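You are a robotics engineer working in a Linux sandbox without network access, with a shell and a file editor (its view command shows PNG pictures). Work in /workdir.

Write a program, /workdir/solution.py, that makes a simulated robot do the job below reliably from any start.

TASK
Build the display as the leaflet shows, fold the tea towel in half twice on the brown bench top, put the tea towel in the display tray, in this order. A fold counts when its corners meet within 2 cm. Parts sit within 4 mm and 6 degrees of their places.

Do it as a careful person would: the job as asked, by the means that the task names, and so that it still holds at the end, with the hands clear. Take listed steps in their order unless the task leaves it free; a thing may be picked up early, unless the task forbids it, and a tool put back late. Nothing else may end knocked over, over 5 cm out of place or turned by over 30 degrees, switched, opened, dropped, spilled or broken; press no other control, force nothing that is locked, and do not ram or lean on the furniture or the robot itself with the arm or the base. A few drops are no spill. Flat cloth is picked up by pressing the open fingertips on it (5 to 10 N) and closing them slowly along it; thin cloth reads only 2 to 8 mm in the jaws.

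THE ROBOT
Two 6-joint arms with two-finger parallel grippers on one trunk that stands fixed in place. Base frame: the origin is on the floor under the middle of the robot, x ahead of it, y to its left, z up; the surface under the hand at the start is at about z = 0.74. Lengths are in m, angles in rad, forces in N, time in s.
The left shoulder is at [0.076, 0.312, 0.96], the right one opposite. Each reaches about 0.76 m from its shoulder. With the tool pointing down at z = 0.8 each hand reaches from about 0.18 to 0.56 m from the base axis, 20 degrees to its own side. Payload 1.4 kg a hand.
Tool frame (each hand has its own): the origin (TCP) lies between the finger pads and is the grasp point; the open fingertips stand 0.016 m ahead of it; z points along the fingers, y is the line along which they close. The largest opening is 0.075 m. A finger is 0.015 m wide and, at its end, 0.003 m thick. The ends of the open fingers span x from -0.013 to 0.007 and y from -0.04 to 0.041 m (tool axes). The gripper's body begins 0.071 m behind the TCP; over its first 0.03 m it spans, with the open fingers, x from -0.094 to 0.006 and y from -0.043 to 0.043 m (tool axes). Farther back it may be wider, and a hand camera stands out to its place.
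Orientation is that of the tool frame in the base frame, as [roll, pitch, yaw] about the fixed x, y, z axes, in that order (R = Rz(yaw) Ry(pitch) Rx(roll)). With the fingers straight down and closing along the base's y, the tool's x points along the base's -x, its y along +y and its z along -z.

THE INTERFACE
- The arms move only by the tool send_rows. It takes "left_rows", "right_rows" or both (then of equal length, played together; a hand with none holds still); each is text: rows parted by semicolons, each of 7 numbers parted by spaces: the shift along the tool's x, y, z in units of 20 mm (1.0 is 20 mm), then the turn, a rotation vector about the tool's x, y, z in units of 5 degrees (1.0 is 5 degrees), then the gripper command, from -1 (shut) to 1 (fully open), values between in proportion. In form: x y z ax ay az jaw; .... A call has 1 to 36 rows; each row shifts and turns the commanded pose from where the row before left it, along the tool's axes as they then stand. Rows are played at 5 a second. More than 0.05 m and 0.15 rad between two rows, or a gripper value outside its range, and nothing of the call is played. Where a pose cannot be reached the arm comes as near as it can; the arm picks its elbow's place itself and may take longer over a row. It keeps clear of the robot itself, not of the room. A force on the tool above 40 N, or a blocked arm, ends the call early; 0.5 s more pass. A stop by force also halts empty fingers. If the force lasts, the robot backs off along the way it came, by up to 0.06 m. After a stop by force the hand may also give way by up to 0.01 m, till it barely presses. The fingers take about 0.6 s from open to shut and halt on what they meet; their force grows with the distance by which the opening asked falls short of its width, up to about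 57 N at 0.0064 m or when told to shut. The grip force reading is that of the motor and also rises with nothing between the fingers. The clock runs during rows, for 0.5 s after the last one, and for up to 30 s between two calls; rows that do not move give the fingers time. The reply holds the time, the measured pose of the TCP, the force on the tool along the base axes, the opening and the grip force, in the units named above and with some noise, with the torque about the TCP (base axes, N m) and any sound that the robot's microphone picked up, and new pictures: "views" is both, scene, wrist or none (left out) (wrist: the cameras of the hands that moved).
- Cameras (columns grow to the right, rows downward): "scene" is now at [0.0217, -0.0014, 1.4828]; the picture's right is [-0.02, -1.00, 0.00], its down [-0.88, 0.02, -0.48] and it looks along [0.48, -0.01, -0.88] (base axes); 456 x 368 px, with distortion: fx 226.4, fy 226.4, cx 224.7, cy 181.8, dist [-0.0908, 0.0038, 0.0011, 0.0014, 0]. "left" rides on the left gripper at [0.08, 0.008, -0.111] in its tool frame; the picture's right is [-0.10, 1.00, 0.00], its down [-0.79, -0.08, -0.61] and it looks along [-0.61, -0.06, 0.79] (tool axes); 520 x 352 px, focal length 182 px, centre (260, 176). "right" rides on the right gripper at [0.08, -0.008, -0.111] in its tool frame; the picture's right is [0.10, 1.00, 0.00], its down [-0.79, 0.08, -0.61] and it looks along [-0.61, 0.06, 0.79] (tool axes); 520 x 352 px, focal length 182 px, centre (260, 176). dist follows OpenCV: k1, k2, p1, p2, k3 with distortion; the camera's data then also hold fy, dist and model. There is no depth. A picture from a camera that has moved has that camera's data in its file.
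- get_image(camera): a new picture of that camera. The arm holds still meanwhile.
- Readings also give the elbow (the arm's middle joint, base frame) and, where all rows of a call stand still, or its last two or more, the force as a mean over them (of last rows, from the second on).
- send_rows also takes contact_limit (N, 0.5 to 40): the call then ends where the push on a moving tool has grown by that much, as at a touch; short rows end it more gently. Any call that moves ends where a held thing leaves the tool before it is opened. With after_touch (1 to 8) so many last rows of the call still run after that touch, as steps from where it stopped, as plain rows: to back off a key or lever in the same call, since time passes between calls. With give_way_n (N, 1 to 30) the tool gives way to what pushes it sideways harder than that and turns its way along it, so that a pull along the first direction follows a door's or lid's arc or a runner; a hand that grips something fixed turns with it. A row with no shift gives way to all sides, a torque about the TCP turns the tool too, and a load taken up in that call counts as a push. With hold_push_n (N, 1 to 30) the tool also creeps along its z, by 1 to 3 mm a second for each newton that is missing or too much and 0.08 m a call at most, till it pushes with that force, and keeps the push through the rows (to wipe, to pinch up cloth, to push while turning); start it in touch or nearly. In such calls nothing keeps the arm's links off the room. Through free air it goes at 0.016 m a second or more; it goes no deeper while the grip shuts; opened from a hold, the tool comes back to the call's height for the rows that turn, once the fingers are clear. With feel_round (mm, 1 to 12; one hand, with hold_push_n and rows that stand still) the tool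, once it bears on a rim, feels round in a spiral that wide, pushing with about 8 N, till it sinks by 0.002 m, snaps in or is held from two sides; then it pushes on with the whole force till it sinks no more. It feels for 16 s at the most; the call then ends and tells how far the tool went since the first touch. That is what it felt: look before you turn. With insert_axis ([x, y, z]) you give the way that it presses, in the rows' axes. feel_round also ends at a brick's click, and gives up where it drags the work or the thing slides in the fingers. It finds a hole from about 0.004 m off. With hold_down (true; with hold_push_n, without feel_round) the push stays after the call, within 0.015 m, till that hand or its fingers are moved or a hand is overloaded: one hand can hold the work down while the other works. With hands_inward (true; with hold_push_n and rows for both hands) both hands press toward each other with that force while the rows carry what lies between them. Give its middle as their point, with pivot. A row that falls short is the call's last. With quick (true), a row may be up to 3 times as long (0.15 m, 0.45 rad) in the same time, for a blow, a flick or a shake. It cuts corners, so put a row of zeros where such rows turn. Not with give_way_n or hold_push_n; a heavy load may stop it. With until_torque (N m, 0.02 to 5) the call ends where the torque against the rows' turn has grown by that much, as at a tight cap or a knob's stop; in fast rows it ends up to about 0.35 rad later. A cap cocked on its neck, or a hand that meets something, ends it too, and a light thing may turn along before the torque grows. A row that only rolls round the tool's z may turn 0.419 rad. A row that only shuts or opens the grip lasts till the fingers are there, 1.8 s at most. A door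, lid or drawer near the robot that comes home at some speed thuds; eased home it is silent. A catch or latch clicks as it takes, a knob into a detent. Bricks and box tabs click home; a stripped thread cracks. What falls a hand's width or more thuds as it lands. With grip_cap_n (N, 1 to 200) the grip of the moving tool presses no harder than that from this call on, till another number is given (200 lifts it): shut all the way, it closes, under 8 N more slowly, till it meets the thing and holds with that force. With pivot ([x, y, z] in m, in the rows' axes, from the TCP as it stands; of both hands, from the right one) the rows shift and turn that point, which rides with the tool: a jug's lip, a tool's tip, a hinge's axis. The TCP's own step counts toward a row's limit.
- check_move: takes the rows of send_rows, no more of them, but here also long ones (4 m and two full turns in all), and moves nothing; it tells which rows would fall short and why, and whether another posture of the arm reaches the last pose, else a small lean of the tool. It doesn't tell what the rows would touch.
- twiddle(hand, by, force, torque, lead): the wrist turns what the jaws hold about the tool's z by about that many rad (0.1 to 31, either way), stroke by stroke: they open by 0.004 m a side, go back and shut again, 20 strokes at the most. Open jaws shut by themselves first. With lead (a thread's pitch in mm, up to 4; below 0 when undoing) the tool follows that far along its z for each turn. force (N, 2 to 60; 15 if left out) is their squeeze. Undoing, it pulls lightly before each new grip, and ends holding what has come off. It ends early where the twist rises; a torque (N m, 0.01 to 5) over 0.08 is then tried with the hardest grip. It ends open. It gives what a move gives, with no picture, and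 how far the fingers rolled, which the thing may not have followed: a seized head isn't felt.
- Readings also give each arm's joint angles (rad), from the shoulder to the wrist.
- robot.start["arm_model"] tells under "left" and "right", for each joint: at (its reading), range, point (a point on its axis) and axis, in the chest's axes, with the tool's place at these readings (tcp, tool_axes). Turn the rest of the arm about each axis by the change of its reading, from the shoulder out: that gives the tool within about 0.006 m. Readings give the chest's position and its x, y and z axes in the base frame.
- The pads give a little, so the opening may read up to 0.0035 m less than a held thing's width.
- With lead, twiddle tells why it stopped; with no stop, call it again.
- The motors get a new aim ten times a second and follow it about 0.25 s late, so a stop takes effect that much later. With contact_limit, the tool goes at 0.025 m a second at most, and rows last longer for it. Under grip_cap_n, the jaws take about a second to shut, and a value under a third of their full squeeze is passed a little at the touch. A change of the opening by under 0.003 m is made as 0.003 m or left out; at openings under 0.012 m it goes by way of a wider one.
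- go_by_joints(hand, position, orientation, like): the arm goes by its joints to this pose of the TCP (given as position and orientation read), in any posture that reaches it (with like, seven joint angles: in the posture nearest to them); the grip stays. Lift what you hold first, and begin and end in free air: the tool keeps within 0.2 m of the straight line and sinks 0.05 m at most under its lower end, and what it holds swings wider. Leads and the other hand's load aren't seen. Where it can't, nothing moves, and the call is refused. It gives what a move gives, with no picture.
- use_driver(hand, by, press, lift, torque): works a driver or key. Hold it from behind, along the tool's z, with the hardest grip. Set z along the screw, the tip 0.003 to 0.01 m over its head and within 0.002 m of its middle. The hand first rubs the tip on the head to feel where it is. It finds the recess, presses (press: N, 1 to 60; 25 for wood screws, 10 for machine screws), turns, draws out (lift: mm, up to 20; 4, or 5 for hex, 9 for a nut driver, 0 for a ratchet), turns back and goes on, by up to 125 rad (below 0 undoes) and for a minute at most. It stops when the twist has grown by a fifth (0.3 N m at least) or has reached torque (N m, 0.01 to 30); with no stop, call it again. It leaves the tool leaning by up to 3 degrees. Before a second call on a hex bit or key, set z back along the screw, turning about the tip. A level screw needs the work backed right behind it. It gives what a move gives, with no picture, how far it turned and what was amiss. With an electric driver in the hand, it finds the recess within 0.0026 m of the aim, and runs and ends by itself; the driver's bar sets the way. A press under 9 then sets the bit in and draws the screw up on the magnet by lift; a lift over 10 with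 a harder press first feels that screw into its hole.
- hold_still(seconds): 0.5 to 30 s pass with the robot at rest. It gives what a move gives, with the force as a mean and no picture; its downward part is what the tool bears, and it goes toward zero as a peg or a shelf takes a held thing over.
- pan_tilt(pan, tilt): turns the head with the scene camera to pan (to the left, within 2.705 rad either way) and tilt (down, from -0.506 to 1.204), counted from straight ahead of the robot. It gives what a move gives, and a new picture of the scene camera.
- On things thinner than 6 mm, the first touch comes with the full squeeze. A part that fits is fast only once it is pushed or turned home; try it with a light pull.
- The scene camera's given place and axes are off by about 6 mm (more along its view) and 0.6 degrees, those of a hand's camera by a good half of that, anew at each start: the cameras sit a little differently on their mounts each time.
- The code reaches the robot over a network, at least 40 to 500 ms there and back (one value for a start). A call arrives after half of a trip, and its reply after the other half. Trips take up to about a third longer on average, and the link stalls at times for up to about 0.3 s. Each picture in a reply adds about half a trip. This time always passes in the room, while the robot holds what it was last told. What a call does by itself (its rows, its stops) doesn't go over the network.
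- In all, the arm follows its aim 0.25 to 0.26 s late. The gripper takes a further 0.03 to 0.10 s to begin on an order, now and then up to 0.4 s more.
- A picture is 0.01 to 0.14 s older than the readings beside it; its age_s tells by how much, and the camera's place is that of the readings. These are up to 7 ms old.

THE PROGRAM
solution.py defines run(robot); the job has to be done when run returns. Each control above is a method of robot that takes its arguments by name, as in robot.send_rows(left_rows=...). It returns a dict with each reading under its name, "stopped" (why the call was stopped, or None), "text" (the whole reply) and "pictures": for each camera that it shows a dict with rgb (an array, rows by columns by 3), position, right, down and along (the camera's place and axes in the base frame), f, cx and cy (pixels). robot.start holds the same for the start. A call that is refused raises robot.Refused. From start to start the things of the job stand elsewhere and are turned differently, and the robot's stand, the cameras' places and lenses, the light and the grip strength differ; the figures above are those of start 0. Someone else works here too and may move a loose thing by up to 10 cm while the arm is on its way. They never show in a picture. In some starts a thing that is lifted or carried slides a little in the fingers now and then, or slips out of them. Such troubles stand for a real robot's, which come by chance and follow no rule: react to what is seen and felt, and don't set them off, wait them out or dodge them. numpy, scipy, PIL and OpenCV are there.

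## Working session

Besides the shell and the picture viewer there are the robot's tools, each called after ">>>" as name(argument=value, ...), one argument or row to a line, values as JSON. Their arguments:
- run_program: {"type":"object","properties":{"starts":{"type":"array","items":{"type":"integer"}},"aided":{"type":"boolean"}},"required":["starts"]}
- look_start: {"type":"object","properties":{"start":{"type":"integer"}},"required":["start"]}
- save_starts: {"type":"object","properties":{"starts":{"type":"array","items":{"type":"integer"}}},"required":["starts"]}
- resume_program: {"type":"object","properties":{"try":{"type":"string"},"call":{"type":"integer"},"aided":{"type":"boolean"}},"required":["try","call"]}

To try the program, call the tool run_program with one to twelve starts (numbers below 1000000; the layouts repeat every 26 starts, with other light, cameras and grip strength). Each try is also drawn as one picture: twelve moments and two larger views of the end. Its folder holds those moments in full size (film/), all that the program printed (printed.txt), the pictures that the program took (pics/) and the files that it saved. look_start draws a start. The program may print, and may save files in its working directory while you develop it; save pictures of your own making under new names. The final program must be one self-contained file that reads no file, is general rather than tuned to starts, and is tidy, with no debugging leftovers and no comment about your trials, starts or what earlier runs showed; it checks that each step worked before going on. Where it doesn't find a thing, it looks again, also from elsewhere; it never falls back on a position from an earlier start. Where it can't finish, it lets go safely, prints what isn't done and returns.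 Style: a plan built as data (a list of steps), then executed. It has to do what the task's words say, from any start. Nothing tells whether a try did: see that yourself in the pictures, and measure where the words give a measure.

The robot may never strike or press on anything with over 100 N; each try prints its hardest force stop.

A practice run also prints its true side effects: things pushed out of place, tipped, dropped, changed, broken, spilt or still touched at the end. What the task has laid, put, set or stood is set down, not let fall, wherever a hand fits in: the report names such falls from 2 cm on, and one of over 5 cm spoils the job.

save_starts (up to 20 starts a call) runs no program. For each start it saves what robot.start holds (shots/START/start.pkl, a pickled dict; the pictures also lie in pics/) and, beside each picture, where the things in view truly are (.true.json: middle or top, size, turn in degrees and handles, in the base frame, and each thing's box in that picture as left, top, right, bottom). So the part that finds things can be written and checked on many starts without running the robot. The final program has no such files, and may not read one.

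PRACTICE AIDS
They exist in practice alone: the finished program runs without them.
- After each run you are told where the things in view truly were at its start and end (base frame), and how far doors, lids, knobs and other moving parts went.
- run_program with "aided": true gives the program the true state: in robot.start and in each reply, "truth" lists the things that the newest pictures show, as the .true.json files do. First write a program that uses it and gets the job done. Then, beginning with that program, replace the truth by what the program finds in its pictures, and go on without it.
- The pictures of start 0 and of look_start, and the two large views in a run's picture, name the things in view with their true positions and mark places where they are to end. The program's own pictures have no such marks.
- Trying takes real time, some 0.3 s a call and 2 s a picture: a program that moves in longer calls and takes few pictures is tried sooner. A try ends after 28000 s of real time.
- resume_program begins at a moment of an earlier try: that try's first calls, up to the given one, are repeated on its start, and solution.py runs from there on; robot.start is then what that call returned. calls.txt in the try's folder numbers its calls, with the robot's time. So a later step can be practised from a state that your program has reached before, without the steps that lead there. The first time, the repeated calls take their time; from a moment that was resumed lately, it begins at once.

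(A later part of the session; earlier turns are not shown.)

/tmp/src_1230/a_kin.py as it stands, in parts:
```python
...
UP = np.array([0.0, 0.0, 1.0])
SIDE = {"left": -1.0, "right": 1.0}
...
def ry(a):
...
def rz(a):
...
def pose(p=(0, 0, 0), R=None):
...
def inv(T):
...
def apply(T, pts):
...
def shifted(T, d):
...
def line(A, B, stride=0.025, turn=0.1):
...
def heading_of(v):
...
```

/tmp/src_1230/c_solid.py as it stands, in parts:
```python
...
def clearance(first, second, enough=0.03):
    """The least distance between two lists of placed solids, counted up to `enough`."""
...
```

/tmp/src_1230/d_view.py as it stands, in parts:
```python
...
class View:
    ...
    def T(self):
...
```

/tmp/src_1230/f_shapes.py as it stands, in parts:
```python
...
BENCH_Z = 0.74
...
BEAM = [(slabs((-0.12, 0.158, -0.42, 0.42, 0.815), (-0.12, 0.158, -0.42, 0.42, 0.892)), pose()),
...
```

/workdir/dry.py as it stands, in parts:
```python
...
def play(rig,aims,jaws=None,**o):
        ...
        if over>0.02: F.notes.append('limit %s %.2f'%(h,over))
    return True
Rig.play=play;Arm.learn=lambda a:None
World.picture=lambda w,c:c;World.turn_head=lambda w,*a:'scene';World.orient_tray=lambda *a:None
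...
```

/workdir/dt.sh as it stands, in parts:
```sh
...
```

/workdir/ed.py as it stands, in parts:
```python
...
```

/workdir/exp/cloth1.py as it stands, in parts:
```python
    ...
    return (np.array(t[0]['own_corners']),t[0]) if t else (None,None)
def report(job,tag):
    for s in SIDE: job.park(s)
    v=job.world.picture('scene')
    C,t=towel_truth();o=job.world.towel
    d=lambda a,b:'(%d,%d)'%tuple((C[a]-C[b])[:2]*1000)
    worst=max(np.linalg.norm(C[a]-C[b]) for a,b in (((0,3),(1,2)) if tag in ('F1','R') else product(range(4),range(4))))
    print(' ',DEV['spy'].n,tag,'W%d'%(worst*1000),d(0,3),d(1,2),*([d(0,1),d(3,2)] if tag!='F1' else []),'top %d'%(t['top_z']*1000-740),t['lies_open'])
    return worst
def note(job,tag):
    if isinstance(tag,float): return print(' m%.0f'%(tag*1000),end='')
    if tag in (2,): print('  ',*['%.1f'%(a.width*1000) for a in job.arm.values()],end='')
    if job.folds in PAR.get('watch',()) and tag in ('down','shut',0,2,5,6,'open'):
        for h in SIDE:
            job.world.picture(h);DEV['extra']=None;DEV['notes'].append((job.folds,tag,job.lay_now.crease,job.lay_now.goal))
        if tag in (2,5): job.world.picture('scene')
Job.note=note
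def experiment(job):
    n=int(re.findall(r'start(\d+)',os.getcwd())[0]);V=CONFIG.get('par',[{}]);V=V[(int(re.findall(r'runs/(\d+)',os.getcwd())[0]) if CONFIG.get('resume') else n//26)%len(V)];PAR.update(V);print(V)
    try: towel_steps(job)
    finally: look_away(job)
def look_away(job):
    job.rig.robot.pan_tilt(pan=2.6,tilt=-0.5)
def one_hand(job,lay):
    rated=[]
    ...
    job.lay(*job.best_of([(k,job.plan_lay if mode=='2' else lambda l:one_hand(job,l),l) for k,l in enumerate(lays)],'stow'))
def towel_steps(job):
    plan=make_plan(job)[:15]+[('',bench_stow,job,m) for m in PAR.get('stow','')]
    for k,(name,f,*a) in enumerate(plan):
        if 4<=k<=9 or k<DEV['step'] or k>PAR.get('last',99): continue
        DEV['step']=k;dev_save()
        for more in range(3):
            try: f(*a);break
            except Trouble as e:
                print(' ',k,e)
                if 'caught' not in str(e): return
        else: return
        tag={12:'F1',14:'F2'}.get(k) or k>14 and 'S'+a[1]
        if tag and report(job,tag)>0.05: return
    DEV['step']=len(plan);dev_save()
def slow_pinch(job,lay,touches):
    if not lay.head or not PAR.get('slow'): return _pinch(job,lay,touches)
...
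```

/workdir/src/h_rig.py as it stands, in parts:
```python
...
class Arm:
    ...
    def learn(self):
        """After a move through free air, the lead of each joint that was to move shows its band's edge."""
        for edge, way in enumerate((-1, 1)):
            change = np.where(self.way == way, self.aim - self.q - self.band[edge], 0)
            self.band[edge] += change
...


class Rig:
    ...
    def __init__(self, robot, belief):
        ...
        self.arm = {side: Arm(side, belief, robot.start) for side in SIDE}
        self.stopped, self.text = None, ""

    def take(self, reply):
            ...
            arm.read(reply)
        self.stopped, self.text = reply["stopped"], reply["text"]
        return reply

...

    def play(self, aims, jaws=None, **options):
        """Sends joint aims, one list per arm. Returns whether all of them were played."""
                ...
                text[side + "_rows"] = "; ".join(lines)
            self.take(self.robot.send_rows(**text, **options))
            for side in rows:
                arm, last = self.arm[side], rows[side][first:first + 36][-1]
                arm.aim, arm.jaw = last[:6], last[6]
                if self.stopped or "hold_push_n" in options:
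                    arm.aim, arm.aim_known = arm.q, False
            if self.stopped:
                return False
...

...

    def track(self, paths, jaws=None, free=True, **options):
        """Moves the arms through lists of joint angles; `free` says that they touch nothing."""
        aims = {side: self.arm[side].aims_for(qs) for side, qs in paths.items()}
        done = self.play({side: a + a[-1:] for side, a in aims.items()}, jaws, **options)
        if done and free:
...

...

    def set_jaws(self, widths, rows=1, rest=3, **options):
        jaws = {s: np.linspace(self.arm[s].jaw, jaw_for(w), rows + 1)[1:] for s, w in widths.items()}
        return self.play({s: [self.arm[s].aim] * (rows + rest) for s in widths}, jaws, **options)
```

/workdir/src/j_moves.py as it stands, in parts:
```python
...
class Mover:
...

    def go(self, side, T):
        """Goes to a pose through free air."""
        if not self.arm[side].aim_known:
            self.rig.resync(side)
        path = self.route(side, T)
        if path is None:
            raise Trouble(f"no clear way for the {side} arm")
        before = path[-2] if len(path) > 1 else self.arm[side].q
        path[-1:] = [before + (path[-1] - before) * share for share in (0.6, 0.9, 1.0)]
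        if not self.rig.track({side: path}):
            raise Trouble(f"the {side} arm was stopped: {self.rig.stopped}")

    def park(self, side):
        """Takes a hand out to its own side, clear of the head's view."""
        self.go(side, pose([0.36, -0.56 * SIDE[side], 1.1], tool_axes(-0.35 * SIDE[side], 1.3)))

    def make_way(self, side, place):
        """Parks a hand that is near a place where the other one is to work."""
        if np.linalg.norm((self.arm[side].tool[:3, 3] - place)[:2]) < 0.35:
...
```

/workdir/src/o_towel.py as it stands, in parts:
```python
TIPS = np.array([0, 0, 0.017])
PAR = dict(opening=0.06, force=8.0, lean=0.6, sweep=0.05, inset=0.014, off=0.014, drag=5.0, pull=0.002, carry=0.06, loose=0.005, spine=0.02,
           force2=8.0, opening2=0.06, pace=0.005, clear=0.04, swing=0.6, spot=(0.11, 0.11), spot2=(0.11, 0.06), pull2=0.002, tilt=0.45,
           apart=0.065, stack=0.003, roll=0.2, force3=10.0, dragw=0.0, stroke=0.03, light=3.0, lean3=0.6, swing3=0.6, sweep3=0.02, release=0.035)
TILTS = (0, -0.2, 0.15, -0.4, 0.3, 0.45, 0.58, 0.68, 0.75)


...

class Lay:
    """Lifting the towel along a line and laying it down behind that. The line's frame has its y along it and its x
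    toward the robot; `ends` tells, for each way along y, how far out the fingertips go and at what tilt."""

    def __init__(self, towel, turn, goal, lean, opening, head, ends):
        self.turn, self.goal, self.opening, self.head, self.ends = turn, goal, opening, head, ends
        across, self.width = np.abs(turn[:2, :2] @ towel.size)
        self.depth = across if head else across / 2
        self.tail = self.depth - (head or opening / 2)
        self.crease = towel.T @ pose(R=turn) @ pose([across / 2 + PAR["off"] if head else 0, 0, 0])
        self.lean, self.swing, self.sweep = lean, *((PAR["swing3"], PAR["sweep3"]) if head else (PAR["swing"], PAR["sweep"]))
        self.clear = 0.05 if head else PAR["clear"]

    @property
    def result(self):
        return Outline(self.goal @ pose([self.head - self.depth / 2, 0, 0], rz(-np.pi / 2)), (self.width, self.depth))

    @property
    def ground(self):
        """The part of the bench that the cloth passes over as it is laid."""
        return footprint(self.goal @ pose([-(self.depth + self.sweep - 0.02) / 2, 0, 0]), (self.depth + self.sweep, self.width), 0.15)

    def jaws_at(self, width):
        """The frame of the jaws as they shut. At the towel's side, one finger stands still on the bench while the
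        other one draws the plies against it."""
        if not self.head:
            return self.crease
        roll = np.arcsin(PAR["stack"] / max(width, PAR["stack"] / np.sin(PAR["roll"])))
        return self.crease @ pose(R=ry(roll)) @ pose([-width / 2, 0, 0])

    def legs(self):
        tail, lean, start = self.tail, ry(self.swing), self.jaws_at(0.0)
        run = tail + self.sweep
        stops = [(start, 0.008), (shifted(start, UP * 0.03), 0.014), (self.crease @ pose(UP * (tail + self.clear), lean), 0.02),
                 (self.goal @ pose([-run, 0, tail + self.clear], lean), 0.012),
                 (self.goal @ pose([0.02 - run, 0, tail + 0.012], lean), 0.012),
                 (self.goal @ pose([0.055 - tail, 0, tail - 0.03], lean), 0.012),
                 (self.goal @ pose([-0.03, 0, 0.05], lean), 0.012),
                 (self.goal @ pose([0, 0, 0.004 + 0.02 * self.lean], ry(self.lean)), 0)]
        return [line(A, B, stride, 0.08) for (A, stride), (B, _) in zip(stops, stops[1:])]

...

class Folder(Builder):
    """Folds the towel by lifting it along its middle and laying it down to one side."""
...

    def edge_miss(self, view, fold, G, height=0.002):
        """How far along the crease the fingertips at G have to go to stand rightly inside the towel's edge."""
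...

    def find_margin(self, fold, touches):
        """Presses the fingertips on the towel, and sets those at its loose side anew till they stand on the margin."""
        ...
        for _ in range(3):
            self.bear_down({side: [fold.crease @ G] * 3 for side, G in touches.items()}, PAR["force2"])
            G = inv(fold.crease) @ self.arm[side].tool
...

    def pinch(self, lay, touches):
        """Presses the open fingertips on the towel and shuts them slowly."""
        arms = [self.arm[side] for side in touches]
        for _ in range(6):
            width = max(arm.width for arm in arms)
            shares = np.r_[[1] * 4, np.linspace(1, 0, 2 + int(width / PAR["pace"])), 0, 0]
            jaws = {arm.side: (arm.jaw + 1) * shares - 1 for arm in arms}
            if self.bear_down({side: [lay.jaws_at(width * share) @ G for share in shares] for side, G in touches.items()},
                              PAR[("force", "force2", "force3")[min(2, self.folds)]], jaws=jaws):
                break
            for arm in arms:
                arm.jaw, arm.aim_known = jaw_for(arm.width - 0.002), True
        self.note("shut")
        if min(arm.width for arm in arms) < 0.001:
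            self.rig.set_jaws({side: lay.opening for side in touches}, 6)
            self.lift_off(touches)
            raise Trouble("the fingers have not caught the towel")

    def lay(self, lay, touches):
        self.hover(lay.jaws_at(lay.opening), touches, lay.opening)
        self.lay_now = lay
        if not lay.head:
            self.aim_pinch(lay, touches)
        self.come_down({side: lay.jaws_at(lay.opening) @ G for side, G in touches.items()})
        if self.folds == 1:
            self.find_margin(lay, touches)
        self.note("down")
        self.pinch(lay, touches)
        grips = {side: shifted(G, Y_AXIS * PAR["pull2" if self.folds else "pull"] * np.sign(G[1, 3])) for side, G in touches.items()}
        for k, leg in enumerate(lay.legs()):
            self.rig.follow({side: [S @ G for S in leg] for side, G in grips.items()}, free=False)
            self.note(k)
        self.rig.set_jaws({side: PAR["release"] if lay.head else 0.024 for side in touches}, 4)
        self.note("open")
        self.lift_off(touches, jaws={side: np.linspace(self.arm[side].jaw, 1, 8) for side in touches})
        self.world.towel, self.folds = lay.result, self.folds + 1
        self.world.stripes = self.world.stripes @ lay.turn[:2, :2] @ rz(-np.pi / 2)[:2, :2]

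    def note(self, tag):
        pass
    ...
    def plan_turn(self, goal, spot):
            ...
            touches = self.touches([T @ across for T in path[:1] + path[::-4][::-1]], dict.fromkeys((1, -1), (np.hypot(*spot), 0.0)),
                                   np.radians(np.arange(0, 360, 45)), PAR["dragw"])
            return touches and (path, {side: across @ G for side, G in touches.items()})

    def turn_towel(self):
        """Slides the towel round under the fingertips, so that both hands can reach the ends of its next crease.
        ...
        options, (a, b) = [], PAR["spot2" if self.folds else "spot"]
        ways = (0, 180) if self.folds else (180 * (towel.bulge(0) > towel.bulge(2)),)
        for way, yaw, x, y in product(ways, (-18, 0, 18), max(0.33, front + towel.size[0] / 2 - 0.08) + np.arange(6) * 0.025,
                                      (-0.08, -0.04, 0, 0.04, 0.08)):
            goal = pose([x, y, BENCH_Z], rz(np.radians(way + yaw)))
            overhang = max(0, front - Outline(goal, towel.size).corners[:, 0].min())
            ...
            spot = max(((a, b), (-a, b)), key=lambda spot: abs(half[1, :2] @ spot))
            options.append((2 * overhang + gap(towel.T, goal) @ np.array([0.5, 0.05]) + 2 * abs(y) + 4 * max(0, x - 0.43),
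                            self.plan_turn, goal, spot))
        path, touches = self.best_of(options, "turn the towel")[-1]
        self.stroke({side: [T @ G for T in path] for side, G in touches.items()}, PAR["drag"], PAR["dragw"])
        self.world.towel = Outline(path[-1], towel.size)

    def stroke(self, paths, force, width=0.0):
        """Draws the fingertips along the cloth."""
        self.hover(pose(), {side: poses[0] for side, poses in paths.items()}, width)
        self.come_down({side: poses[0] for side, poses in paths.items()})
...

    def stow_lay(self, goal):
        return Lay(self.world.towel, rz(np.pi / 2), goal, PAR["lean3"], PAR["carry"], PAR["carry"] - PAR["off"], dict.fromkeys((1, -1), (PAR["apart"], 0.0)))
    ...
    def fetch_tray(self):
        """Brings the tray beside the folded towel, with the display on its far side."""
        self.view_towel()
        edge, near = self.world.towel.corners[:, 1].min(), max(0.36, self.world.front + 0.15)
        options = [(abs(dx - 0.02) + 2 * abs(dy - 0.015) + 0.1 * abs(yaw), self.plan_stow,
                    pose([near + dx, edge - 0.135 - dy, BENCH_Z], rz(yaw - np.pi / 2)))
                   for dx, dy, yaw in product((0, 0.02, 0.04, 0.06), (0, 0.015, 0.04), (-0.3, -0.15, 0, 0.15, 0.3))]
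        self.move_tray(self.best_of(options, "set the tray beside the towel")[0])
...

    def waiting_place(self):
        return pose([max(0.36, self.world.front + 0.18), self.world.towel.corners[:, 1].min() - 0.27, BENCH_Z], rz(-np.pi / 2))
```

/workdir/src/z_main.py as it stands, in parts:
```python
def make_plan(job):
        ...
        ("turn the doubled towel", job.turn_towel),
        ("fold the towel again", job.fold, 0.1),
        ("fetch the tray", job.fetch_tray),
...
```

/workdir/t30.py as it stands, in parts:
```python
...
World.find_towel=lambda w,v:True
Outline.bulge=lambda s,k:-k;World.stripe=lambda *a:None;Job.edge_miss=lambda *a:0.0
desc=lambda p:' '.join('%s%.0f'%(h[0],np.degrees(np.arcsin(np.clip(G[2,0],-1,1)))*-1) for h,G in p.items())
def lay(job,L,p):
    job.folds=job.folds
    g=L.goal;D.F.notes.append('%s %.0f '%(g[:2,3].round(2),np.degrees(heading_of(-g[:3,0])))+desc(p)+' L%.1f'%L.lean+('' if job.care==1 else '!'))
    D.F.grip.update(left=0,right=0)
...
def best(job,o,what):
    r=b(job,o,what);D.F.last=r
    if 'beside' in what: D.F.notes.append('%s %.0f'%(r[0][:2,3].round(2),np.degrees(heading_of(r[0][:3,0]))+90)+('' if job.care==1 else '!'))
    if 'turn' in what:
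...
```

```bash
cd /workdir && cp -r src /tmp/src_1330 && python3 - <<'E'
from ed import *
sub('h_rig','''                if self.stopped or "hold_push_n" in options:
                    arm.aim, arm.aim_known = arm.q, False
''','''                if self.stopped or f"{side} hand out of reach" in reply["text"]:
                    arm.aim, arm.aim_known = arm.q, arm.aim_known and self.slipped
''')
sub('h_rig','''            self.take(self.robot.send_rows(**text, **options))
''','''            reply = self.take(self.robot.send_rows(**text))
''')
sub('h_rig','def play(self, aims, jaws=None, **options):','def play(self, aims, jaws=None):')
sub('h_rig','''        self.stopped, self.text = None, ""
''','''        self.stopped, self.slipped = None, False
''')
sub('h_rig','''        self.stopped, self.text = reply["stopped"], reply["text"]
''','''        self.stopped, self.slipped = reply["stopped"], "held thing left" in str(reply["stopped"])
''')
sub('h_rig','free=True, **options):','free=True):')
sub('h_rig','in aims.items()}, jaws, **options)','in aims.items()}, jaws)')
sub('h_rig','rows=1, rest=3, **options):','rows=1, rest=3):')
sub('h_rig','for s in widths}, jaws, **options)','for s in widths}, jaws)')
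sub('h_rig','''        for edge, way in enumerate((-1, 1)):
            change''','''        self.aim_known &= np.abs(self.aim - self.q).max() < np.radians(3.5)
        for edge, way in enumerate((-1, 1)):
            change''')
between('j_moves','    def go(self, side, T):','    def park(','''    def go(self, side, T):
        """Goes to a pose through free air."""
        arm = self.arm[side]
        for _ in range(2):
            if not arm.aim_known:
                self.rig.resync(side)
            path = self.route(side, T)
            if path is None:
                raise Trouble(f"no clear way for the {side} arm")
            before = path[-2] if len(path) > 1 else arm.q
            path[-1:] = [before + (path[-1] - before) * share for share in (0.6, 0.9, 1.0)]
            if not self.rig.track({side: path}):
                raise Trouble(f"the {side} arm was stopped: {self.rig.stopped}")
            if arm.aim_known:
                return
        raise Trouble(f"the {side} arm does not follow its aim")

''')
between('o_towel','PAR = dict','TILTS','''PAR = dict(opening=0.06, force=8.0, lean=0.6, sweep=0.05, inset=0.014, off=0.014, drag=5.0, pull=0.002, carry=0.06, loose=0.005, spine=0.02,
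           force2=8.0, opening2=0.06, pace=0.005, clear=0.04, swing=0.6, spot=(0.11, 0.11), spot2=(0.11, 0.06), pull2=0.002, tilt=0.45,
           stack=0.003, roll=0.2, force3=12.0, stroke=0.03, light=3.0, lean3=0.0, swing3=0.6, sweep3=0.02, release=0.05, loose3=0.015, pull3=0.0,
           ways=(180,))
''')
between('o_towel','class Lay:','class Folder','''class Lay:
    """Lifting the towel along a line and laying it down behind that. The line's frame has its y along it and its x
    toward the robot; `head` is how much cloth lies on that side of the shut jaws once it is laid, `tail` how much
    on the other. For each end of the line, `insets` tells how far inside the towel the fingertips stand, and
    `tilts` how they are best tilted."""

    def __init__(self, towel, turn, goal):
        self.turn, self.goal = turn, goal
        self.across, self.width = np.abs(turn[:2, :2] @ towel.size)
        self.crease = towel.T @ pose(R=turn)

    @property
    def ends(self):
        return {end: (self.width / 2 - inset - 0.004, self.tilts[end]) for end, inset in self.insets.items()}

    @property
    def result(self):
        return Outline(self.goal @ pose([self.head - self.depth / 2, 0, 0], rz(-np.pi / 2)), (self.width, self.depth))

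    def jaws_at(self, width):
        return self.crease

    def legs(self):
        tail, swing, start = self.tail, ry(self.swing), self.jaws_at(0.0)
        run = tail + self.sweep
        stops = [(start, 0.008), (shifted(start, UP * 0.03), 0.014), (self.crease @ pose(UP * (tail + self.clear), swing), 0.02),
                 (self.goal @ pose([-run, 0, tail + self.clear], swing), 0.012),
                 (self.goal @ pose([0.02 - run, 0, tail + 0.012], swing), 0.012),
                 (self.goal @ pose([0.055 - tail, 0, tail - 0.03], swing), 0.012),
                 (self.goal @ pose([-0.03, 0, 0.05], ry(max(self.lean, self.swing / 2))), 0.012),
                 (self.goal @ pose([0, 0, 0.004 + 0.02 * self.lean], ry(self.lean)), 0)]
        return [line(A, B, stride, 0.08) for (A, stride), (B, _) in zip(stops, stops[1:])]

    def frames(self):
        return [self.jaws_at(self.opening)] + [S for leg in self.legs() for S in leg[::-5][::-1]]


class Fold(Lay):
    """Lifting the towel along its middle. Once it is doubled, its lower ply is caught by the margin that shows at
    the loose side."""

    def __init__(self, towel, goal, lean, doubled):
        super().__init__(towel, min((rz(0), rz(np.pi)), key=lambda turn: (towel.T[:3, :3] @ turn)[0, 0]), goal)
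        self.loose = -round(self.turn[1, 1]) * doubled
        self.insets = {end: {0: PAR["inset"], 1: PAR["loose"], -1: PAR["spine"]}[end * self.loose] for end in (1, -1)}
        self.tilts = {end: PAR["tilt"] * (end == self.loose) for end in (1, -1)}
        self.opening, self.force, self.pull = [PAR[key + "2" * doubled] for key in ("opening", "force", "pull")]
        self.depth, self.head, self.tail = self.across / 2, 0.0, (self.across - self.opening) / 2
        self.lean, self.swing, self.sweep, self.clear, self.release = lean, PAR["swing"], PAR["sweep"], PAR["clear"], 0.024

    @property
    def ground(self):
        """The part of the bench that the cloth passes over as it is laid."""
        return footprint(self.goal @ pose([-(self.depth + self.sweep - 0.02) / 2, 0, 0]), (self.depth + self.sweep, self.width), 0.15)

    def mark(self, world, view, y):
        """How far along x the towel's middle line, along which a stripe has its edge, lies from the crease at y."""
        seen = world.stripe(view, self.crease @ pose([0, y, 0]))
        stripe = world.stripes[0] * self.turn[0, 0] * STRIPE / 2
        return None if seen is None else (seen - stripe + CHECK / 2) % CHECK - CHECK / 2


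class Stow(Lay):
    """Lifting the folded towel by its last crease, to lay it with its middle at a place."""

    def __init__(self, towel, place, inset):
        self.opening, self.force, self.pull, self.loose = PAR["carry"], PAR["force3"], PAR["pull3"], 0
        self.depth, self.head = towel.size[1], self.opening - PAR["off"]
        super().__init__(towel, rz(np.pi / 2), place @ pose([self.depth / 2 - self.head, 0, 0]))
        self.crease, self.tail = self.crease @ pose([self.depth / 2 + PAR["off"], 0, 0]), self.depth - self.head
        self.insets, self.tilts = {-1: PAR["loose3"], 1: inset}, {-1: 0.15, 1: 0.0}
        self.lean, self.swing, self.sweep, self.clear, self.release = PAR["lean3"], PAR["swing3"], PAR["sweep3"], 0.05, PAR["release"]

    def jaws_at(self, width):
        """One finger stands still on the bench while the other one draws the plies against it."""
        roll = np.arcsin(PAR["stack"] / max(width, PAR["stack"] / np.sin(PAR["roll"])))
        return self.crease @ pose(R=ry(roll)) @ pose([-width / 2, 0, 0])

    def mark(self, world, view, y):
        """How far along x the towel's side lies from where it was thought to be at y."""
        edge = world.cloth_edge(view, self.crease @ pose([0, y, 0.002], rz(-np.pi / 2)), 0.03, -PAR["off"])
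        return None if len(edge) < 5 else np.median(apply(inv(self.crease), edge)[:, 0]) + PAR["off"]


''')
between('o_towel','    def edge_miss(','    def find_margin','''    def edge_miss(self, view, lay, G, height=0.002):
        """How far along the crease the fingertips at G have to go to stand rightly inside the towel's edge."""
        end = np.sign(G[1, 3])
        frame, out = lay.crease @ pose([-lay.head, 0, height], rz(np.pi * (end < 0))), end * apply(G, FINGERTIP * (1, 0, 1))[1]
        x, y, _ = apply(inv(frame), self.world.cloth_edge(view, frame, 0.055, out + lay.insets[end])).T
        if len(x) < 10:
            return 0.0
        return end * (np.polyval(np.polyfit(x, y, 2), np.array([-0.5, 0.5]) * (lay.opening - lay.head)).min() - lay.insets[end] - out)

    def aim_pinch(self, lay, touches):
        """Moves the crease onto what the hands' cameras show of the towel, and the hands to its ends."""
        views = {side: self.world.picture(side) for side in SIDE}
        ys = [apply(G, TIPS)[1] * 0.85 for G in touches.values()]
        marks = [lay.mark(self.world, views[side], y) for side, y in zip(touches, ys)]
        self.note(marks)
        if None not in marks:
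            slope, shift = np.polyfit(ys, marks, 1)
            lay.crease = lay.crease @ pose([shift, 0, 0], rz(-slope))
        for side, G in touches.items():
            touches[side] = shifted(G, Y_AXIS * self.edge_miss(views[side], lay, G))

''')
sub('o_towel','''* 3 for side, G in touches.items()}, PAR["force2"])''','''* 3 for side, G in touches.items()}, fold.force)''')
between('o_towel','    def pinch(','    def note(','''    def pinch(self, lay, touches):
        """Presses the open fingertips on the towel and shuts them slowly."""
        arms = [self.arm[side] for side in touches]
        for _ in range(6):
            width = max(arm.width for arm in arms)
            shares = np.r_[[1] * 4, np.linspace(1, 0, 2 + int(width / PAR["pace"])), 0, 0]
            self.bear_down({side: [lay.jaws_at(width * share) @ G for share in shares] for side, G in touches.items()},
                           lay.force, jaws={arm.side: (arm.jaw + 1) * shares - 1 for arm in arms})
            if not self.rig.slipped:
                break
            for arm in arms:
                arm.jaw = jaw_for(arm.width - 0.002)
        self.note("shut")
        if self.rig.stopped or min(arm.width for arm in arms) < 0.001:
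            self.rig.set_jaws({side: lay.opening for side in touches}, 6)
            self.lift_off(touches)
            raise Trouble("the fingers have not caught the towel")

    def lay(self, lay, touches):
        self.hover(lay.jaws_at(lay.opening), touches, lay.opening)
        self.lay_now = lay
        self.aim_pinch(lay, touches)
        self.come_down({side: lay.jaws_at(lay.opening) @ G for side, G in touches.items()})
        if lay.loose:
            self.find_margin(lay, touches)
        self.note("down")
        self.pinch(lay, touches)
        grips = {side: shifted(G, Y_AXIS * lay.pull * np.sign(G[1, 3])) for side, G in touches.items()}
        for k, leg in enumerate(lay.legs()):
            self.rig.follow({side: [S @ G for S in leg] for side, G in grips.items()}, free=False)
            self.note(k)
        self.rig.set_jaws({side: lay.release for side in touches}, 4)
        self.note("open")
        self.lift_off(touches, jaws={side: np.linspace(self.arm[side].jaw, 1, 8) for side in touches})
        self.world.towel, self.folds = lay.result, self.folds + 1
        self.world.stripes = self.world.stripes @ lay.turn[:2, :2] @ rz(-np.pi / 2)[:2, :2]

''')
sub('o_towel','np.radians(np.arange(0, 360, 45)), PAR["dragw"])','np.radians(np.arange(0, 360, 45)), 0.0)')
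sub('o_towel',', PAR["drag"], PAR["dragw"])',', PAR["drag"])')
sub('o_towel','def stroke(self, paths, force, width=0.0):','def stroke(self, paths, force):')
sub('o_towel','in paths.items()}, width)','in paths.items()}, 0.0)')
sub('o_towel','ways = (0, 180) if self.folds','ways = PAR["ways"] if self.folds')
between('o_towel','    def stow_lay(','    def waiting_place','''    def stow_options(self, T):
        """Ways to lay the towel into the tray at T, short of the rail."""
        return [(inset + 2 * abs(y + 0.02), self.plan_lay, Stow(self.world.towel, T @ pose([0, y, 0.005]), inset))
                for inset, y in product((0.03, 0.045, 0.06), (-0.02, -0.028))]

    def plan_tray(self, T):
        tray, towel = self.world.tray, self.world.towel
        before, tray.local = tray.local, T
        display = [s for thing in self.world.things if tray in (thing, thing.parent) for s in thing.solids]
        standing = [s for thing in (self.world.leaflet, self.world.block) for s in thing.solids]
        found = clearance(display, standing + footprint(towel.T, towel.size)) > 0.012 and self.plan_lay(self.stow_options(T)[2][2])
        tray.local = before
        return found

    def fetch_tray(self):
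        """Brings the tray beside the folded towel, with the display at its farther end."""
        self.view_towel()
        edge, near = self.world.towel.corners[:, 1].min(), max(0.36, self.world.front + 0.11)
        options = [(abs(dx - 0.02) + 2 * dy + 0.1 * abs(yaw), self.plan_tray, pose([near + dx, edge - 0.19 - dy, BENCH_Z], rz(yaw + np.pi)))
                   for dx, dy, yaw in product((0, 0.02, 0.04, 0.06), (0, 0.025), (-0.2, 0, 0.2))]
        self.move_tray(self.best_of(options, "set the tray beside the towel")[0])

    def stow_towel(self):
        self.view_towel()
        self.locate(self.world.tray)
        self.lay(*self.best_of(self.stow_options(self.world.tray.T), "lay the towel in the tray"))

''')
sub('z_main','job.fold, 0.1)','job.fold, 0.13)')
E
python3 - <<'E'
import re
s=open('/workdir/t30.py').read()
s=s.replace("Job.edge_miss=lambda *a:0.0","Job.edge_miss=lambda *a:0.0;Stow.mark=lambda *a:0.0").replace("+' L%.1f'%L.lean","+' L%.1f i%.0f'%(L.lean,L.insets[1]*1000)").replace("heading_of(r[0][:3,0]))+90","heading_of(-r[0][:3,0]))")
open('/workdir/t30.py','w').write(s)
s=open('/workdir/dry.py').read()
s=s.replace("    return True\nRig.play","    rig.stopped=None;return True\nRig.play")
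open('/workdir/dry.py','w').write(s)
E
time python3 t30.py 5 9
```

```text
5 | d | l26 r9[0.43 0.  ] 180 oh10/5 j14 | [0.34 0.  ] -0 l9 r0 L0.6 i14 | l0 r17[0.43 0.  ] 180 oh1/-2 j1 | [0.34 0.09] -14 l26 r9 L0.6 i20 | FAIL Trouble('no way to set the tray beside the towel')best_of < best < fetch_tray < dry 29s
9 | d | l0 r23[ 0.42 -0.  ] 162 oh3/1 j5 | [0.33 0.  ] -0 l0 r9 L0.6 i14 | l0 r9[0.43 0.  ] 162 oh-8/-9 j1 | [0.33 0.13] -0 l33 r9 L0.6 i20 | FAIL Trouble('no way to set the tray beside the towel')best_of < best < fetch_tray < dry 50s
real	1m21.340s
user	1m2.245s
sys	0m0.188s
```

```bash
cd /workdir && cat > t64.py <<'E'
from t63 import *
w,job=built(5)
w.towel=Outline(pose([0.42,0.10,BENCH_Z],rz(np.pi/2)),(0.235,0.16))
for tx in (0.36,0.40):
 w.tray.put(None,pose([tx,-0.21,BENCH_Z],rz(np.pi)),STANDING,STANDING)
 tall=[s for t in w.things if t is not w.tray for s in t.solids]+BEAM
 lay=job.stow_options(w.tray.T)[2][2];fr=lay.frames()
 print([S[:3,3].round(2).tolist() for S in fr])
 for side,s in SIDE.items():
   for tilt in (-0.4,-0.2,0,0.15,0.3,0.45,0.58):
        G=touch_pose(s*lay.ends[s][0],-s*np.pi/2,tilt);arm=job.arm[side];P=[S@G for S in fr]
        E=[arm.ease(T) for T in P];print(side,tilt,'e%.2f@%d'%(min(E),np.argmin(E)),end=' ')
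        if min(E)>0:
            a=[job.room(side,arm.solve(T),tall,0.06) for T in P];b=[job.room(side,arm.solve(T),w.tray.solids+BENCH,0.02) for T in P]
            print('%.0f@%d %.0f@%d'%(min(a)*1000,np.argmin(a),min(b)*1000,np.argmin(b)),end='')
        print()
E
python3 t64.py
```

```text
[[0.36, 0.1, 0.74], [0.33, 0.1, 0.77], [0.33, 0.1, 0.84], [0.33, 0.1, 0.9], [0.33, 0.08, 0.9], [0.38, -0.01, 0.91], [0.42, -0.1, 0.91], [0.46, -0.19, 0.91], [0.44, -0.19, 0.87], [0.43, -0.19, 0.86], [0.38, -0.19, 0.83], [0.36, -0.19, 0.8], [0.33, -0.19, 0.75]]
left -0.4 e-1.00@7 
left -0.2 e-1.00@7 
left 0 e0.09@7 30@0 6@12
left 0.15 e0.31@7 30@0 6@12
left 0.3 e0.45@7 30@0 6@12
left 0.45 e0.41@2 30@0 6@12
left 0.58 e0.38@2 30@0 6@12
right -0.4 e-1.00@0 
right -0.2 e0.23@0 19@12 6@12
right 0 e0.43@0 -8@12 6@12
right 0.15 e0.40@10 -9@11 6@12
right 0.3 e0.37@10 -10@12 6@12
right 0.45 e0.38@10 -10@12 6@12
right 0.58 e0.38@11 -10@12 6@12
[[0.36, 0.1, 0.74], [0.33, 0.1, 0.77], [0.33, 0.1, 0.84], [0.33, 0.1, 0.9], [0.35, 0.07, 0.9], [0.4, -0.02, 0.91], [0.45, -0.1, 0.91], [0.5, -0.19, 0.91], [0.48, -0.19, 0.87], [0.47, -0.19, 0.86], [0.42, -0.19, 0.83], [0.4, -0.19, 0.8], [0.37, -0.19, 0.75]]
left -0.4 e-1.00@6 
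left -0.2 e-1.00@7 
left 0 e-1.00@7 
left 0.15 e0.18@7 30@0 6@12
left 0.3 e0.35@7 30@0 6@12
left 0.45 e0.41@2 30@0 6@12
left 0.58 e0.38@2 30@0 6@12
right -0.4 e-1.00@0 
right -0.2 e0.23@0 19@12 6@12
right 0 e0.43@0 -8@12 6@12
right 0.15 e0.54@0 -9@11 6@12
right 0.3 e0.53@10 -10@12 6@12
right 0.45 e0.49@7 -10@12 6@12
right 0.58 e0.40@11 -10@12 6@12
```

```bash
cd /workdir && cat >> t64.py <<'E'
for inset in (0.02,0.03,0.045):
  lay=Stow(w.towel,w.tray.T@pose([0,-0.028,0.005]),inset);fr=lay.frames()
  for tr in (-0.3,-0.2,-0.1):
    G=touch_pose(lay.ends[1][0],-np.pi/2,tr);arm=job.arm['right']
    print(inset,tr,'e%.2f disp %.0f'%(min(arm.ease(S@G) for S in fr),1000*min(job.room('right',arm.need(S@G),tall,0.06) for S in fr)),end=' hands ')
    for tl in (0.15,0.3,0.45,0.58,0.75):
        Gs={'left':touch_pose(-lay.ends[-1][0],np.pi/2,tl),'right':G}
        print('%.0f'%(1000*min(clearance(*[job.arm[h].solids(job.arm[h].need(S@g),0.06) for h,g in Gs.items()],0.06) for S in fr)),end=' ')
    print()
E
python3 t64.py | tail -9
```

```text
0.02 -0.3 e0.24 disp 17 hands -34 -33 -31 -21 -10 
0.02 -0.2 e0.34 disp 5 hands -33 -30 -16 -8 3 
0.02 -0.1 e0.43 disp -8 hands -34 -20 -6 6 16 
0.03 -0.3 e0.18 disp 26 hands -33 -31 -28 -28 -15 
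0.03 -0.2 e0.30 disp 12 hands -31 -32 -23 -13 -2 
0.03 -0.1 e0.40 disp 0 hands -33 -27 -9 -1 11 
0.045 -0.3 e0.05 disp 30 hands -33 -31 -31 -30 -22 
0.045 -0.2 e0.23 disp 24 hands -30 -33 -29 -21 -11 
0.045 -0.1 e0.34 disp 10 hands -28 -32 -14 -7 6 
```

```bash
cd /workdir && python3 - <<'E'
from ed import *
between('o_towel','class Stow(Lay):','    def jaws_at(self, width):\n        """One','''class Stow(Lay):
    """Lifting the folded towel by the side with its first crease, to lay it with its middle at a place."""

    def __init__(self, towel, place):
        self.opening, self.force, self.pull, self.loose = PAR["carry"], PAR["force3"], PAR["pull3"], 0
        self.depth, self.head = towel.size[0], self.opening - PAR["off"]
        super().__init__(towel, rz(np.pi), place @ pose([self.depth / 2 - self.head, 0, 0]))
        self.crease, self.tail = self.crease @ pose([self.depth / 2 + PAR["off"], 0, 0]), self.depth - self.head
        self.insets, self.tilts = {-1: PAR["side3"], 1: PAR["open3"]}, {-1: 0.0, 1: 0.0}
        self.lean, self.swing, self.sweep, self.clear, self.release = PAR["lean3"], PAR["swing3"], PAR["sweep3"], 0.045, PAR["release"]

''')
sub('o_towel','loose3=0.015, pull3=0.0,\n           ways=(180,))','side3=0.015, open3=0.018,\n           pull3=0.0, spot3=(0.09, 0.05), drag3=5.0)')
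sub('o_towel','swing3=0.6, sweep3=0.02','swing3=0.3, sweep3=0.015')
sub('o_towel','self.loose = -round(self.turn[1, 1]) * doubled','self.loose = -doubled')
between('o_towel','    def turn_towel(','            goal = pose([x, y','''    def turn_towel(self, middle=0.0):
        """Slides the towel round under the fingertips, so that both hands can reach the ends of the line by which it
        is lifted next. The end of the flat towel that bulges more goes to the near side, from where it comes to lie
        underneath."""
        self.view_towel()
        towel, front = self.world.towel, self.world.front
        options, (a, b) = [], PAR[("spot", "spot2", "spot3")[self.folds]]
        way = 180 * (towel.bulge(0) > towel.bulge(2), 1, 0)[self.folds]
        for yaw, x, y in product((-18, 0, 18), max(0.33, front + towel.size[0] / 2 - 0.08) + np.arange(6) * 0.025,
                                 middle + np.arange(-2, 3) * 0.04):
''')
sub('o_towel','+ 2 * abs(y) + 4 * max(0, x - 0.43),','+ 2 * abs(y - middle) + 4 * abs(x - 0.43) * (x > 0.43 or self.folds == 2),')
sub('o_towel',', PAR["drag"])',', PAR["drag3" if self.folds == 2 else "drag"])')
between('o_towel','    def stow_options(','    def plan_tray','''    def stow(self, T):
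        return Stow(self.world.towel, T @ pose([0, -0.017, 0.005], rz(-np.pi / 2)))

''')
sub('o_towel','self.plan_lay(self.stow_options(T)[2][2])','self.plan_lay(self.stow(T))')
between('o_towel','        """Brings the tray beside','        self.move_tray(self.best','''        """Brings the tray beside the folded towel, with the display on its far side."""
        self.view_towel()
        edge, near = self.world.towel.corners[:, 1].min(), max(0.37, self.world.front + 0.14)
        options = [(dx + 2 * dy + 0.1 * abs(yaw), self.plan_tray, pose([near + dx, edge - 0.145 - dy, BENCH_Z], rz(yaw - np.pi / 2)))
                   for dx, dy, yaw in product((0, 0.02, 0.04, 0.06), (0, 0.025), (-0.2, 0, 0.2))]
''')
sub('o_towel','self.best_of(self.stow_options(self.world.tray.T), "lay','self.best_of([(0, self.plan_lay, self.stow(self.world.tray.T))], "lay')
sub('z_main','job.fold, 0.13),','job.fold, 0.04),\n        ("turn the folded towel", job.turn_towel, 0.12),')
s=open('/workdir/t30.py').read()
s=s.replace("heading_of(-r[0][:3,0]))","heading_of(r[0][:3,0]))+90").replace("' L%.1f i%.0f'%(L.lean,L.insets[1]*1000)","' L%.1f'%L.lean")
open('/workdir/t30.py','w').write(s)
E
time python3 t30.py 5 9
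```

```text
5 | d | l26 r9[0.43 0.  ] 180 oh10/5 j14 | [0.34 0.  ] -0 l9 r0 L0.6 | l0 r17[0.43 0.  ] 180 oh1/-2 j1 | [0.34 0.04] -0 l26 r9 L0.6 | l0 r0[0.42 0.1 ] 18 oh-2/-3 j6 | [ 0.39 -0.16] 0 d | [ 0.31 -0.16] 0 l43 r17 L0.0 9s
9 | d | l0 r23[ 0.42 -0.  ] 162 oh3/1 j5 | [0.33 0.  ] -0 l0 r9 L0.6 | l0 r9[0.43 0.  ] 162 oh-8/-9 j1 | [0.33 0.04] -0 l26 r9 L0.6 | l0 r9[0.43 0.12] 18 oh-13/-14 j4 | [ 0.37 -0.14] 0 d | [ 0.28 -0.14] 0 l39 r26 L0.0 13s
real	0m23.683s
user	0m19.249s
sys	0m0.133s
```

```bash
cd /workdir && python3 - <<'E'
from ed import *
sub('o_towel','{-1: 0.0, 1: 0.0}','{-1: 0.45, 1: 0.45}')
f='/workdir/exp/cloth1.py'
between(f,'def one_hand','def slow_pinch','''def towel_steps(job):
    plan=make_plan(job)
    for k,(name,f,*a) in enumerate(plan):
        if 4<=k<=9 or k<DEV['step'] or k>PAR.get('last',99): continue
        DEV['step']=k;dev_save()
        for more in range(3):
            try: f(*a);break
            except Trouble as e:
                print(' ',k,e)
                if 'caught' not in str(e): return
        else: return
        tag={12:'F1',14:'F2',15:'T',17:'S'}.get(k)
        if tag and report(job,tag)>0.06: return
    DEV['step']=len(plan);dev_save()
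''')
between(f,'def report','def experiment','''def report(job,tag):
    for s in SIDE: job.park(s)
    v=job.world.picture('scene')
    C,t=towel_truth();o=job.world.towel
    if tag in 'TS': C=C@o.T[:3,:3]@rz(np.pi/2).T
    d=lambda a,b:'%d,%d'%tuple((C[a]-C[b])[:2]*1000)
    worst=max(np.linalg.norm(C[a]-C[b]) for a,b in (((0,3),(1,2)) if tag in ('F1','R') else product(range(4),range(4))))
    k=np.argsort(C[:,2]) if tag=='F2' else 0
    print(' ',DEV['spy'].n,tag,'W%d'%(worst*1000),d(0,3),d(1,2),*([d(0,1),d(3,2)] if tag!='F1' else []),'t%d'%(t['top_z']*1000-740),t['lies_open'],*([''.join(map(str,k))] if tag=='F2' else []))
    if tag=='S':
        y=[t for t in DEV['spy'].truth if t['name']=='display tray' and 'top' in t][0]
        P=(np.array(t['corners'])-y['top'])@rz(np.radians(y['yaw']));print('  in tray',(1000*(np.array([.1115,.144])-np.abs(P[:,:2]).max(0))).round())
    return worst
def note(job,tag):
    if isinstance(tag,list): return print(' a',*['-' if m is None else '%.0f'%(m*1000) for m in tag],end='')
    if isinstance(tag,float): return print(' m%.0f'%(tag*1000),end='')
    if tag in (2,): print(' w',*['%.1f'%(a.width*1000) for a in job.arm.values()],end='')
    if job.folds in PAR.get('watch',()) and tag in ('down','shut',2,6,'open'):
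        for h in SIDE:
            job.world.picture(h);DEV['extra']=None;DEV['notes'].append((job.folds,tag,job.lay_now.crease,job.lay_now.goal))
Job.note=note
''')
E
sh dt.sh | cut -c1-260 | sed 's/ L0\.[06]//g; s/\[ */[/g; s/0\.\([0-9]\)/.\1/g'
```

```text
0 | d | l0 r0[.43 0.  ] 180 oh10/5 j4 | [.34 0.  ] -0 l0 r9 | l0 r26[.43 0.  ] 180 oh1/-2 j1 | [.34 .04] -0 l26 r9 | l0 r9[.43 .12] 18 oh-3/-4 j4 | [.39 -.14] 0 d | [.31 -.14] -0 l39 r26 11s
1 | d | l43 r33[.5 0. ] -180 oh12/8 j5 | [.38 0.  ] -0 l17 r9 | l17 r26[.48 0.  ] 162 oh6/6 j1 | [.38 .04] -0 l26 r9 | l17 r17[.46 .12] 0 oh3/1 j3 | FAIL Trouble('no way to set the tray beside the towel')best_of < best < fetch_tray < dry 4s
2 | d | l26 r17[.43 0.  ] 180 oh10/5 j11 | [.34 0.  ] -0 l9 r0 | l0 r17[.43 0.  ] 180 oh1/-2 j7 | [.34 .04] -0 l26 r9 | l9 r9[.44 .08] 18 oh-1/-5 j9 | [.39 -.18] 11 d d d d FAIL Trouble('the tray does not get to its place')move_tray < fetch
3 | d | l0 r11[.33 .01] 162 oh15/11 j11 | [.3  .04] -0 l0 r9 L.3 | l0 r9[.4 0. ] 162 oh-2/-4 j5 | [.33 .04] -0 l26 r9 | l9 r9[.43 .12] 18 oh-11/-12 j4 | [.37 -.14] 0 d | [.28 -.14] 0 l39 r26 31s
4 | d | l33 r17[.44 0.  ] 180 oh10/6 j13 | [.35 0.  ] -0 l0 r9 | l0 r17[.41 0.  ] 180 oh2/1 j2 | [.35 .04] -0 l26 r9 | l0 r9[.43 .12] 18 oh-3/-3 j4 | [.4  -.14] 0 d | [.31 -.14] 0 l39 r26 15s
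5 | d | l26 r9[.43 0.  ] 180 oh10/5 j14 | [.34 0.  ] -0 l9 r0 | l0 r17[.43 0.  ] 180 oh1/-2 j1 | [.34 .04] -0 l26 r9 | l0 r0[.42 .1 ] 18 oh-2/-3 j6 | [.39 -.16] 0 d | [.31 -.16] 0 l43 r26 12s
6 | d | l26 r0[.35 .07] 162 oh15/13 j20 | [.33 0.  ] -0 l9 r0 | l0 r9[.43 -0.  ] 162 oh-1/-3 j4 | [.33 .04] -0 l26 r9 | l9 r9[.43 .1 ] 18 oh-4/-9 j10 | [.37 -.15] 0 d | [.28 -.15] 0 l39 r26 111s
7 | d | l17 r0[.42 -0.  ] 180 oh13/7 j8 | [.34 0.  ] -0 l0 r9 | l0 r26[.43 0.  ] 180 oh1/-2 j1 | [.34 .04] -0 l26 r9 | l0 r9[.43 .12] 18 oh-3/-4 j4 | [.39 -.14] 0 d | [.31 -.14] 0 l39 r26 9s
8 | d | l0 r0[.39 -.01] 180 oh14/7 j10 | [.33 0.  ] -0 l9 r0 | l9 r0[.43 0.  ] 162 oh-0/-1 j1 | [.33 .04] -0 l26 r9 | l0 r9[.43 .12] 18 oh-5/-6 j4 | [.37 -.14] 0 d | [.29 -.14] 0 l39 r26 8s
9 | d | l0 r23[.42 -0.  ] 162 oh3/1 j5 | [.33 0.  ] -0 l0 r9 | l0 r9[.43 0.  ] 162 oh-8/-9 j1 | [.33 .04] -0 l26 r9 | l0 r9[.43 .12] 18 oh-13/-14 j4 | [.37 -.14] 0 d | [.28 -.14] 0 l39 r26 14s
10 | d | l0 r17[.42 -.01] -180 oh7/2 j6 | [.33 0.  ] -0 l9 r9 | l0 r17[.43 0.  ] 162 oh-3/-3 j1 | [.33 .04] -0 l26 r9 | l0 r9[.43 .12] 18 oh-7/-8 j4 | [.37 -.14] 0 d | [.28 -.14] 0 l39 r26 16s
11 | d | l26 r11[.44 0.  ] -180 oh5/1 j1 | [.33 0.  ] -0 l9 r9 | l0 r17[.43 0.  ] 162 oh-2/-3 j1 | [.33 .04] -0 l26 r9 | l0 r9[.43 .12] 18 oh-7/-8 j4 | [.37 -.14] 0 d | [.28 -.14] 0 l39 r26 14s
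12 | d | l0 r0[.43 0.  ] 180 oh7/1 j13 | [.33 0.  ] -0 l9 r9 | l9 r0[.43 0.  ] 162 oh-3/-4 j1 | [.33 .04] -0 l17 r17 | l0 r9[.44 .1 ] 18 oh-7/-10 j10 | [.37 -.16] 0 d | [.28 -.16] 0 l39 r26 7s
13 | d | l0 r0[.43 0.  ] 180 oh7/1 j1 | [.33 0.  ] -0 l9 r9 | l9 r0[.43 0.  ] 162 oh-3/-4 j1 | [.33 .04] -0 l17 r17 | l0 r9[.43 .12] 18 oh-8/-9 j4 | [.37 -.14] 0 d | [.28 -.14] 0 l33 r33 9s
14 | d | l26 r17[.43 0.  ] 180 oh10/5 j11 | [.34 0.  ] -0 l0 r9 | l0 r17[.43 0.  ] 180 oh1/-2 j1 | [.34 .04] -0 l26 r9 | l0 r9[.43 .1 ] 18 oh-1/-4 j7 | [.39 -.16] 0 d | [.31 -.16] 0 l43 r26 9s
15 | d | l0 r0[.43 0.  ] 180 oh9/1 j8 | [.33 0.  ] -0 l9 r0 | l9 r0[.43 0.  ] 162 oh-3/-4 j1 | [.33 .04] -0 l26 r9 | l0 r9[.43 .12] 18 oh-8/-9 j4 | [.37 -.14] 0 d | [.28 -.14] -0 l39 r26 9s
16 | d | l0 r0[.42 0.  ] 180 oh7/1 j2 | [.33 0.  ] -0 l0 r9 | l0 r17[.43 0.  ] 162 oh-5/-5 j1 | [.33 .04] -0 l17 r17 | l0 r9[.43 .12] 18 oh-9/-11 j4 | [.37 -.14] 0 d | [.28 -.14] 0 l33 r33 9s
17 | d | l17 r9[.43 0.  ] 180 oh10/5 j2 | [.34 0.  ] -0 l9 r0 | l0 r17[.43 0.  ] 180 oh1/-2 j1 | [.34 .04] -0 l26 r9 | l0 r9[.43 .12] 18 oh-3/-4 j4 | [.39 -.14] 0 d | [.31 -.14] 0 l39 r26 10s
18 | d | l26 r17[.43 -.02] 180 oh10/6 j13 | [.34 0.  ] -14 l17 r-11 | l17 r26[.43 0.  ] 180 oh1/-2 j11 | [.34 .04] -14 l26 r9 | l9 r0[.4  .11] 18 oh-1/-1 j6 | [.39 -.15] 0! d(.4) | [.31 -.15] 0 l39 r26! 11s
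19 | d | l26 r17[.45 0.  ] -180 oh11/8 j6 | [.33 0.  ] -0 l9 r9 | l0 r26[.45 0.  ] 180 oh5/1 j0 | [.33 .04] -0 l17 r17 | l0 r9[.43 .12] 18 oh1/-0 j4 | [.44 -.14] 11 d d d d FAIL Trouble('the tray does not get to its place')move_tray < fetch
20 | d | l17 r17[.42 0.  ] 180 oh18/8 j13 | [.33 0.  ] -0 l9 r0 | l0 r17[.43 0.  ] 180 oh3/1 j1 | [.33 .04] -0 l26 r9 | l9 r9[.43 .12] 18 oh-1/-2 j4 | [.41 -.14] 0 d | [.33 -.14] -0 l43 r26 12s
21 | d | l0 r11[.4 0. ] 180 oh5/-1 j9 | [.33 0.  ] -0 l0 r9 | l0 r17[.43 0.  ] 162 oh-7/-8 j7 | [.33 .04] -0 l26 r9 | l0 r17[.44 .09] 18 oh-8/-14 j9 | [.37 -.16] 0 d | [.28 -.16] 0 l39 r26 13s
22 | d | l11 r0[.36 0.  ] 180 oh17/8 j13 | [.3 0. ] -0 l9 r0 L.3 | l0 r0[.4 0. ] 162 oh-0/-1 j3 | [.33 .04] -0 l26 r9 | l0 r0[.43 .12] 18 oh-8/-9 j4 | [.37 -.14] 0 d | [.28 -.14] 0 l39 r26 13s
23 | d | l26 r0[.43 0.  ] 180 oh14/6 j9 | [.34 0.  ] -14 l17 r-11 | l17 r17[.43 0.  ] 180 oh1/-2 j1 | [.34 .04] -0 l26 r9 | l0 r9[.43 .12] 18 oh-3/-4 j4 | [.39 -.14] 0 d | [.31 -.14] 0 l39 r26 15s
24 | d | l17 r9[.42 0.  ] 180 oh8/3 j1 | [.33 0.  ] -0 l9 r9 | l0 r9[.43 0.  ] 162 oh-2/-3 j1 | [.33 .04] -0 l26 r9 | l0 r0[.43 .12] 18 oh-7/-8 j4 | [.37 -.14] 0 d | [.28 -.14] 0 l39 r26 15s
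25 | d | l33 r17[.46 0.  ] 180 oh12/8 j3 | [.34 0.  ] -0 l9 r0 | l0 r9[.43 0.  ] 162 oh6/6 j1 | [.34 .04] -0 l26 r9 | l9 r0[.44 .12] 18 oh1/-0 j4 | [.44 -.14] 11 d d d d FAIL Trouble('the tray does not get to its place')move_tray < fetch_tr
```

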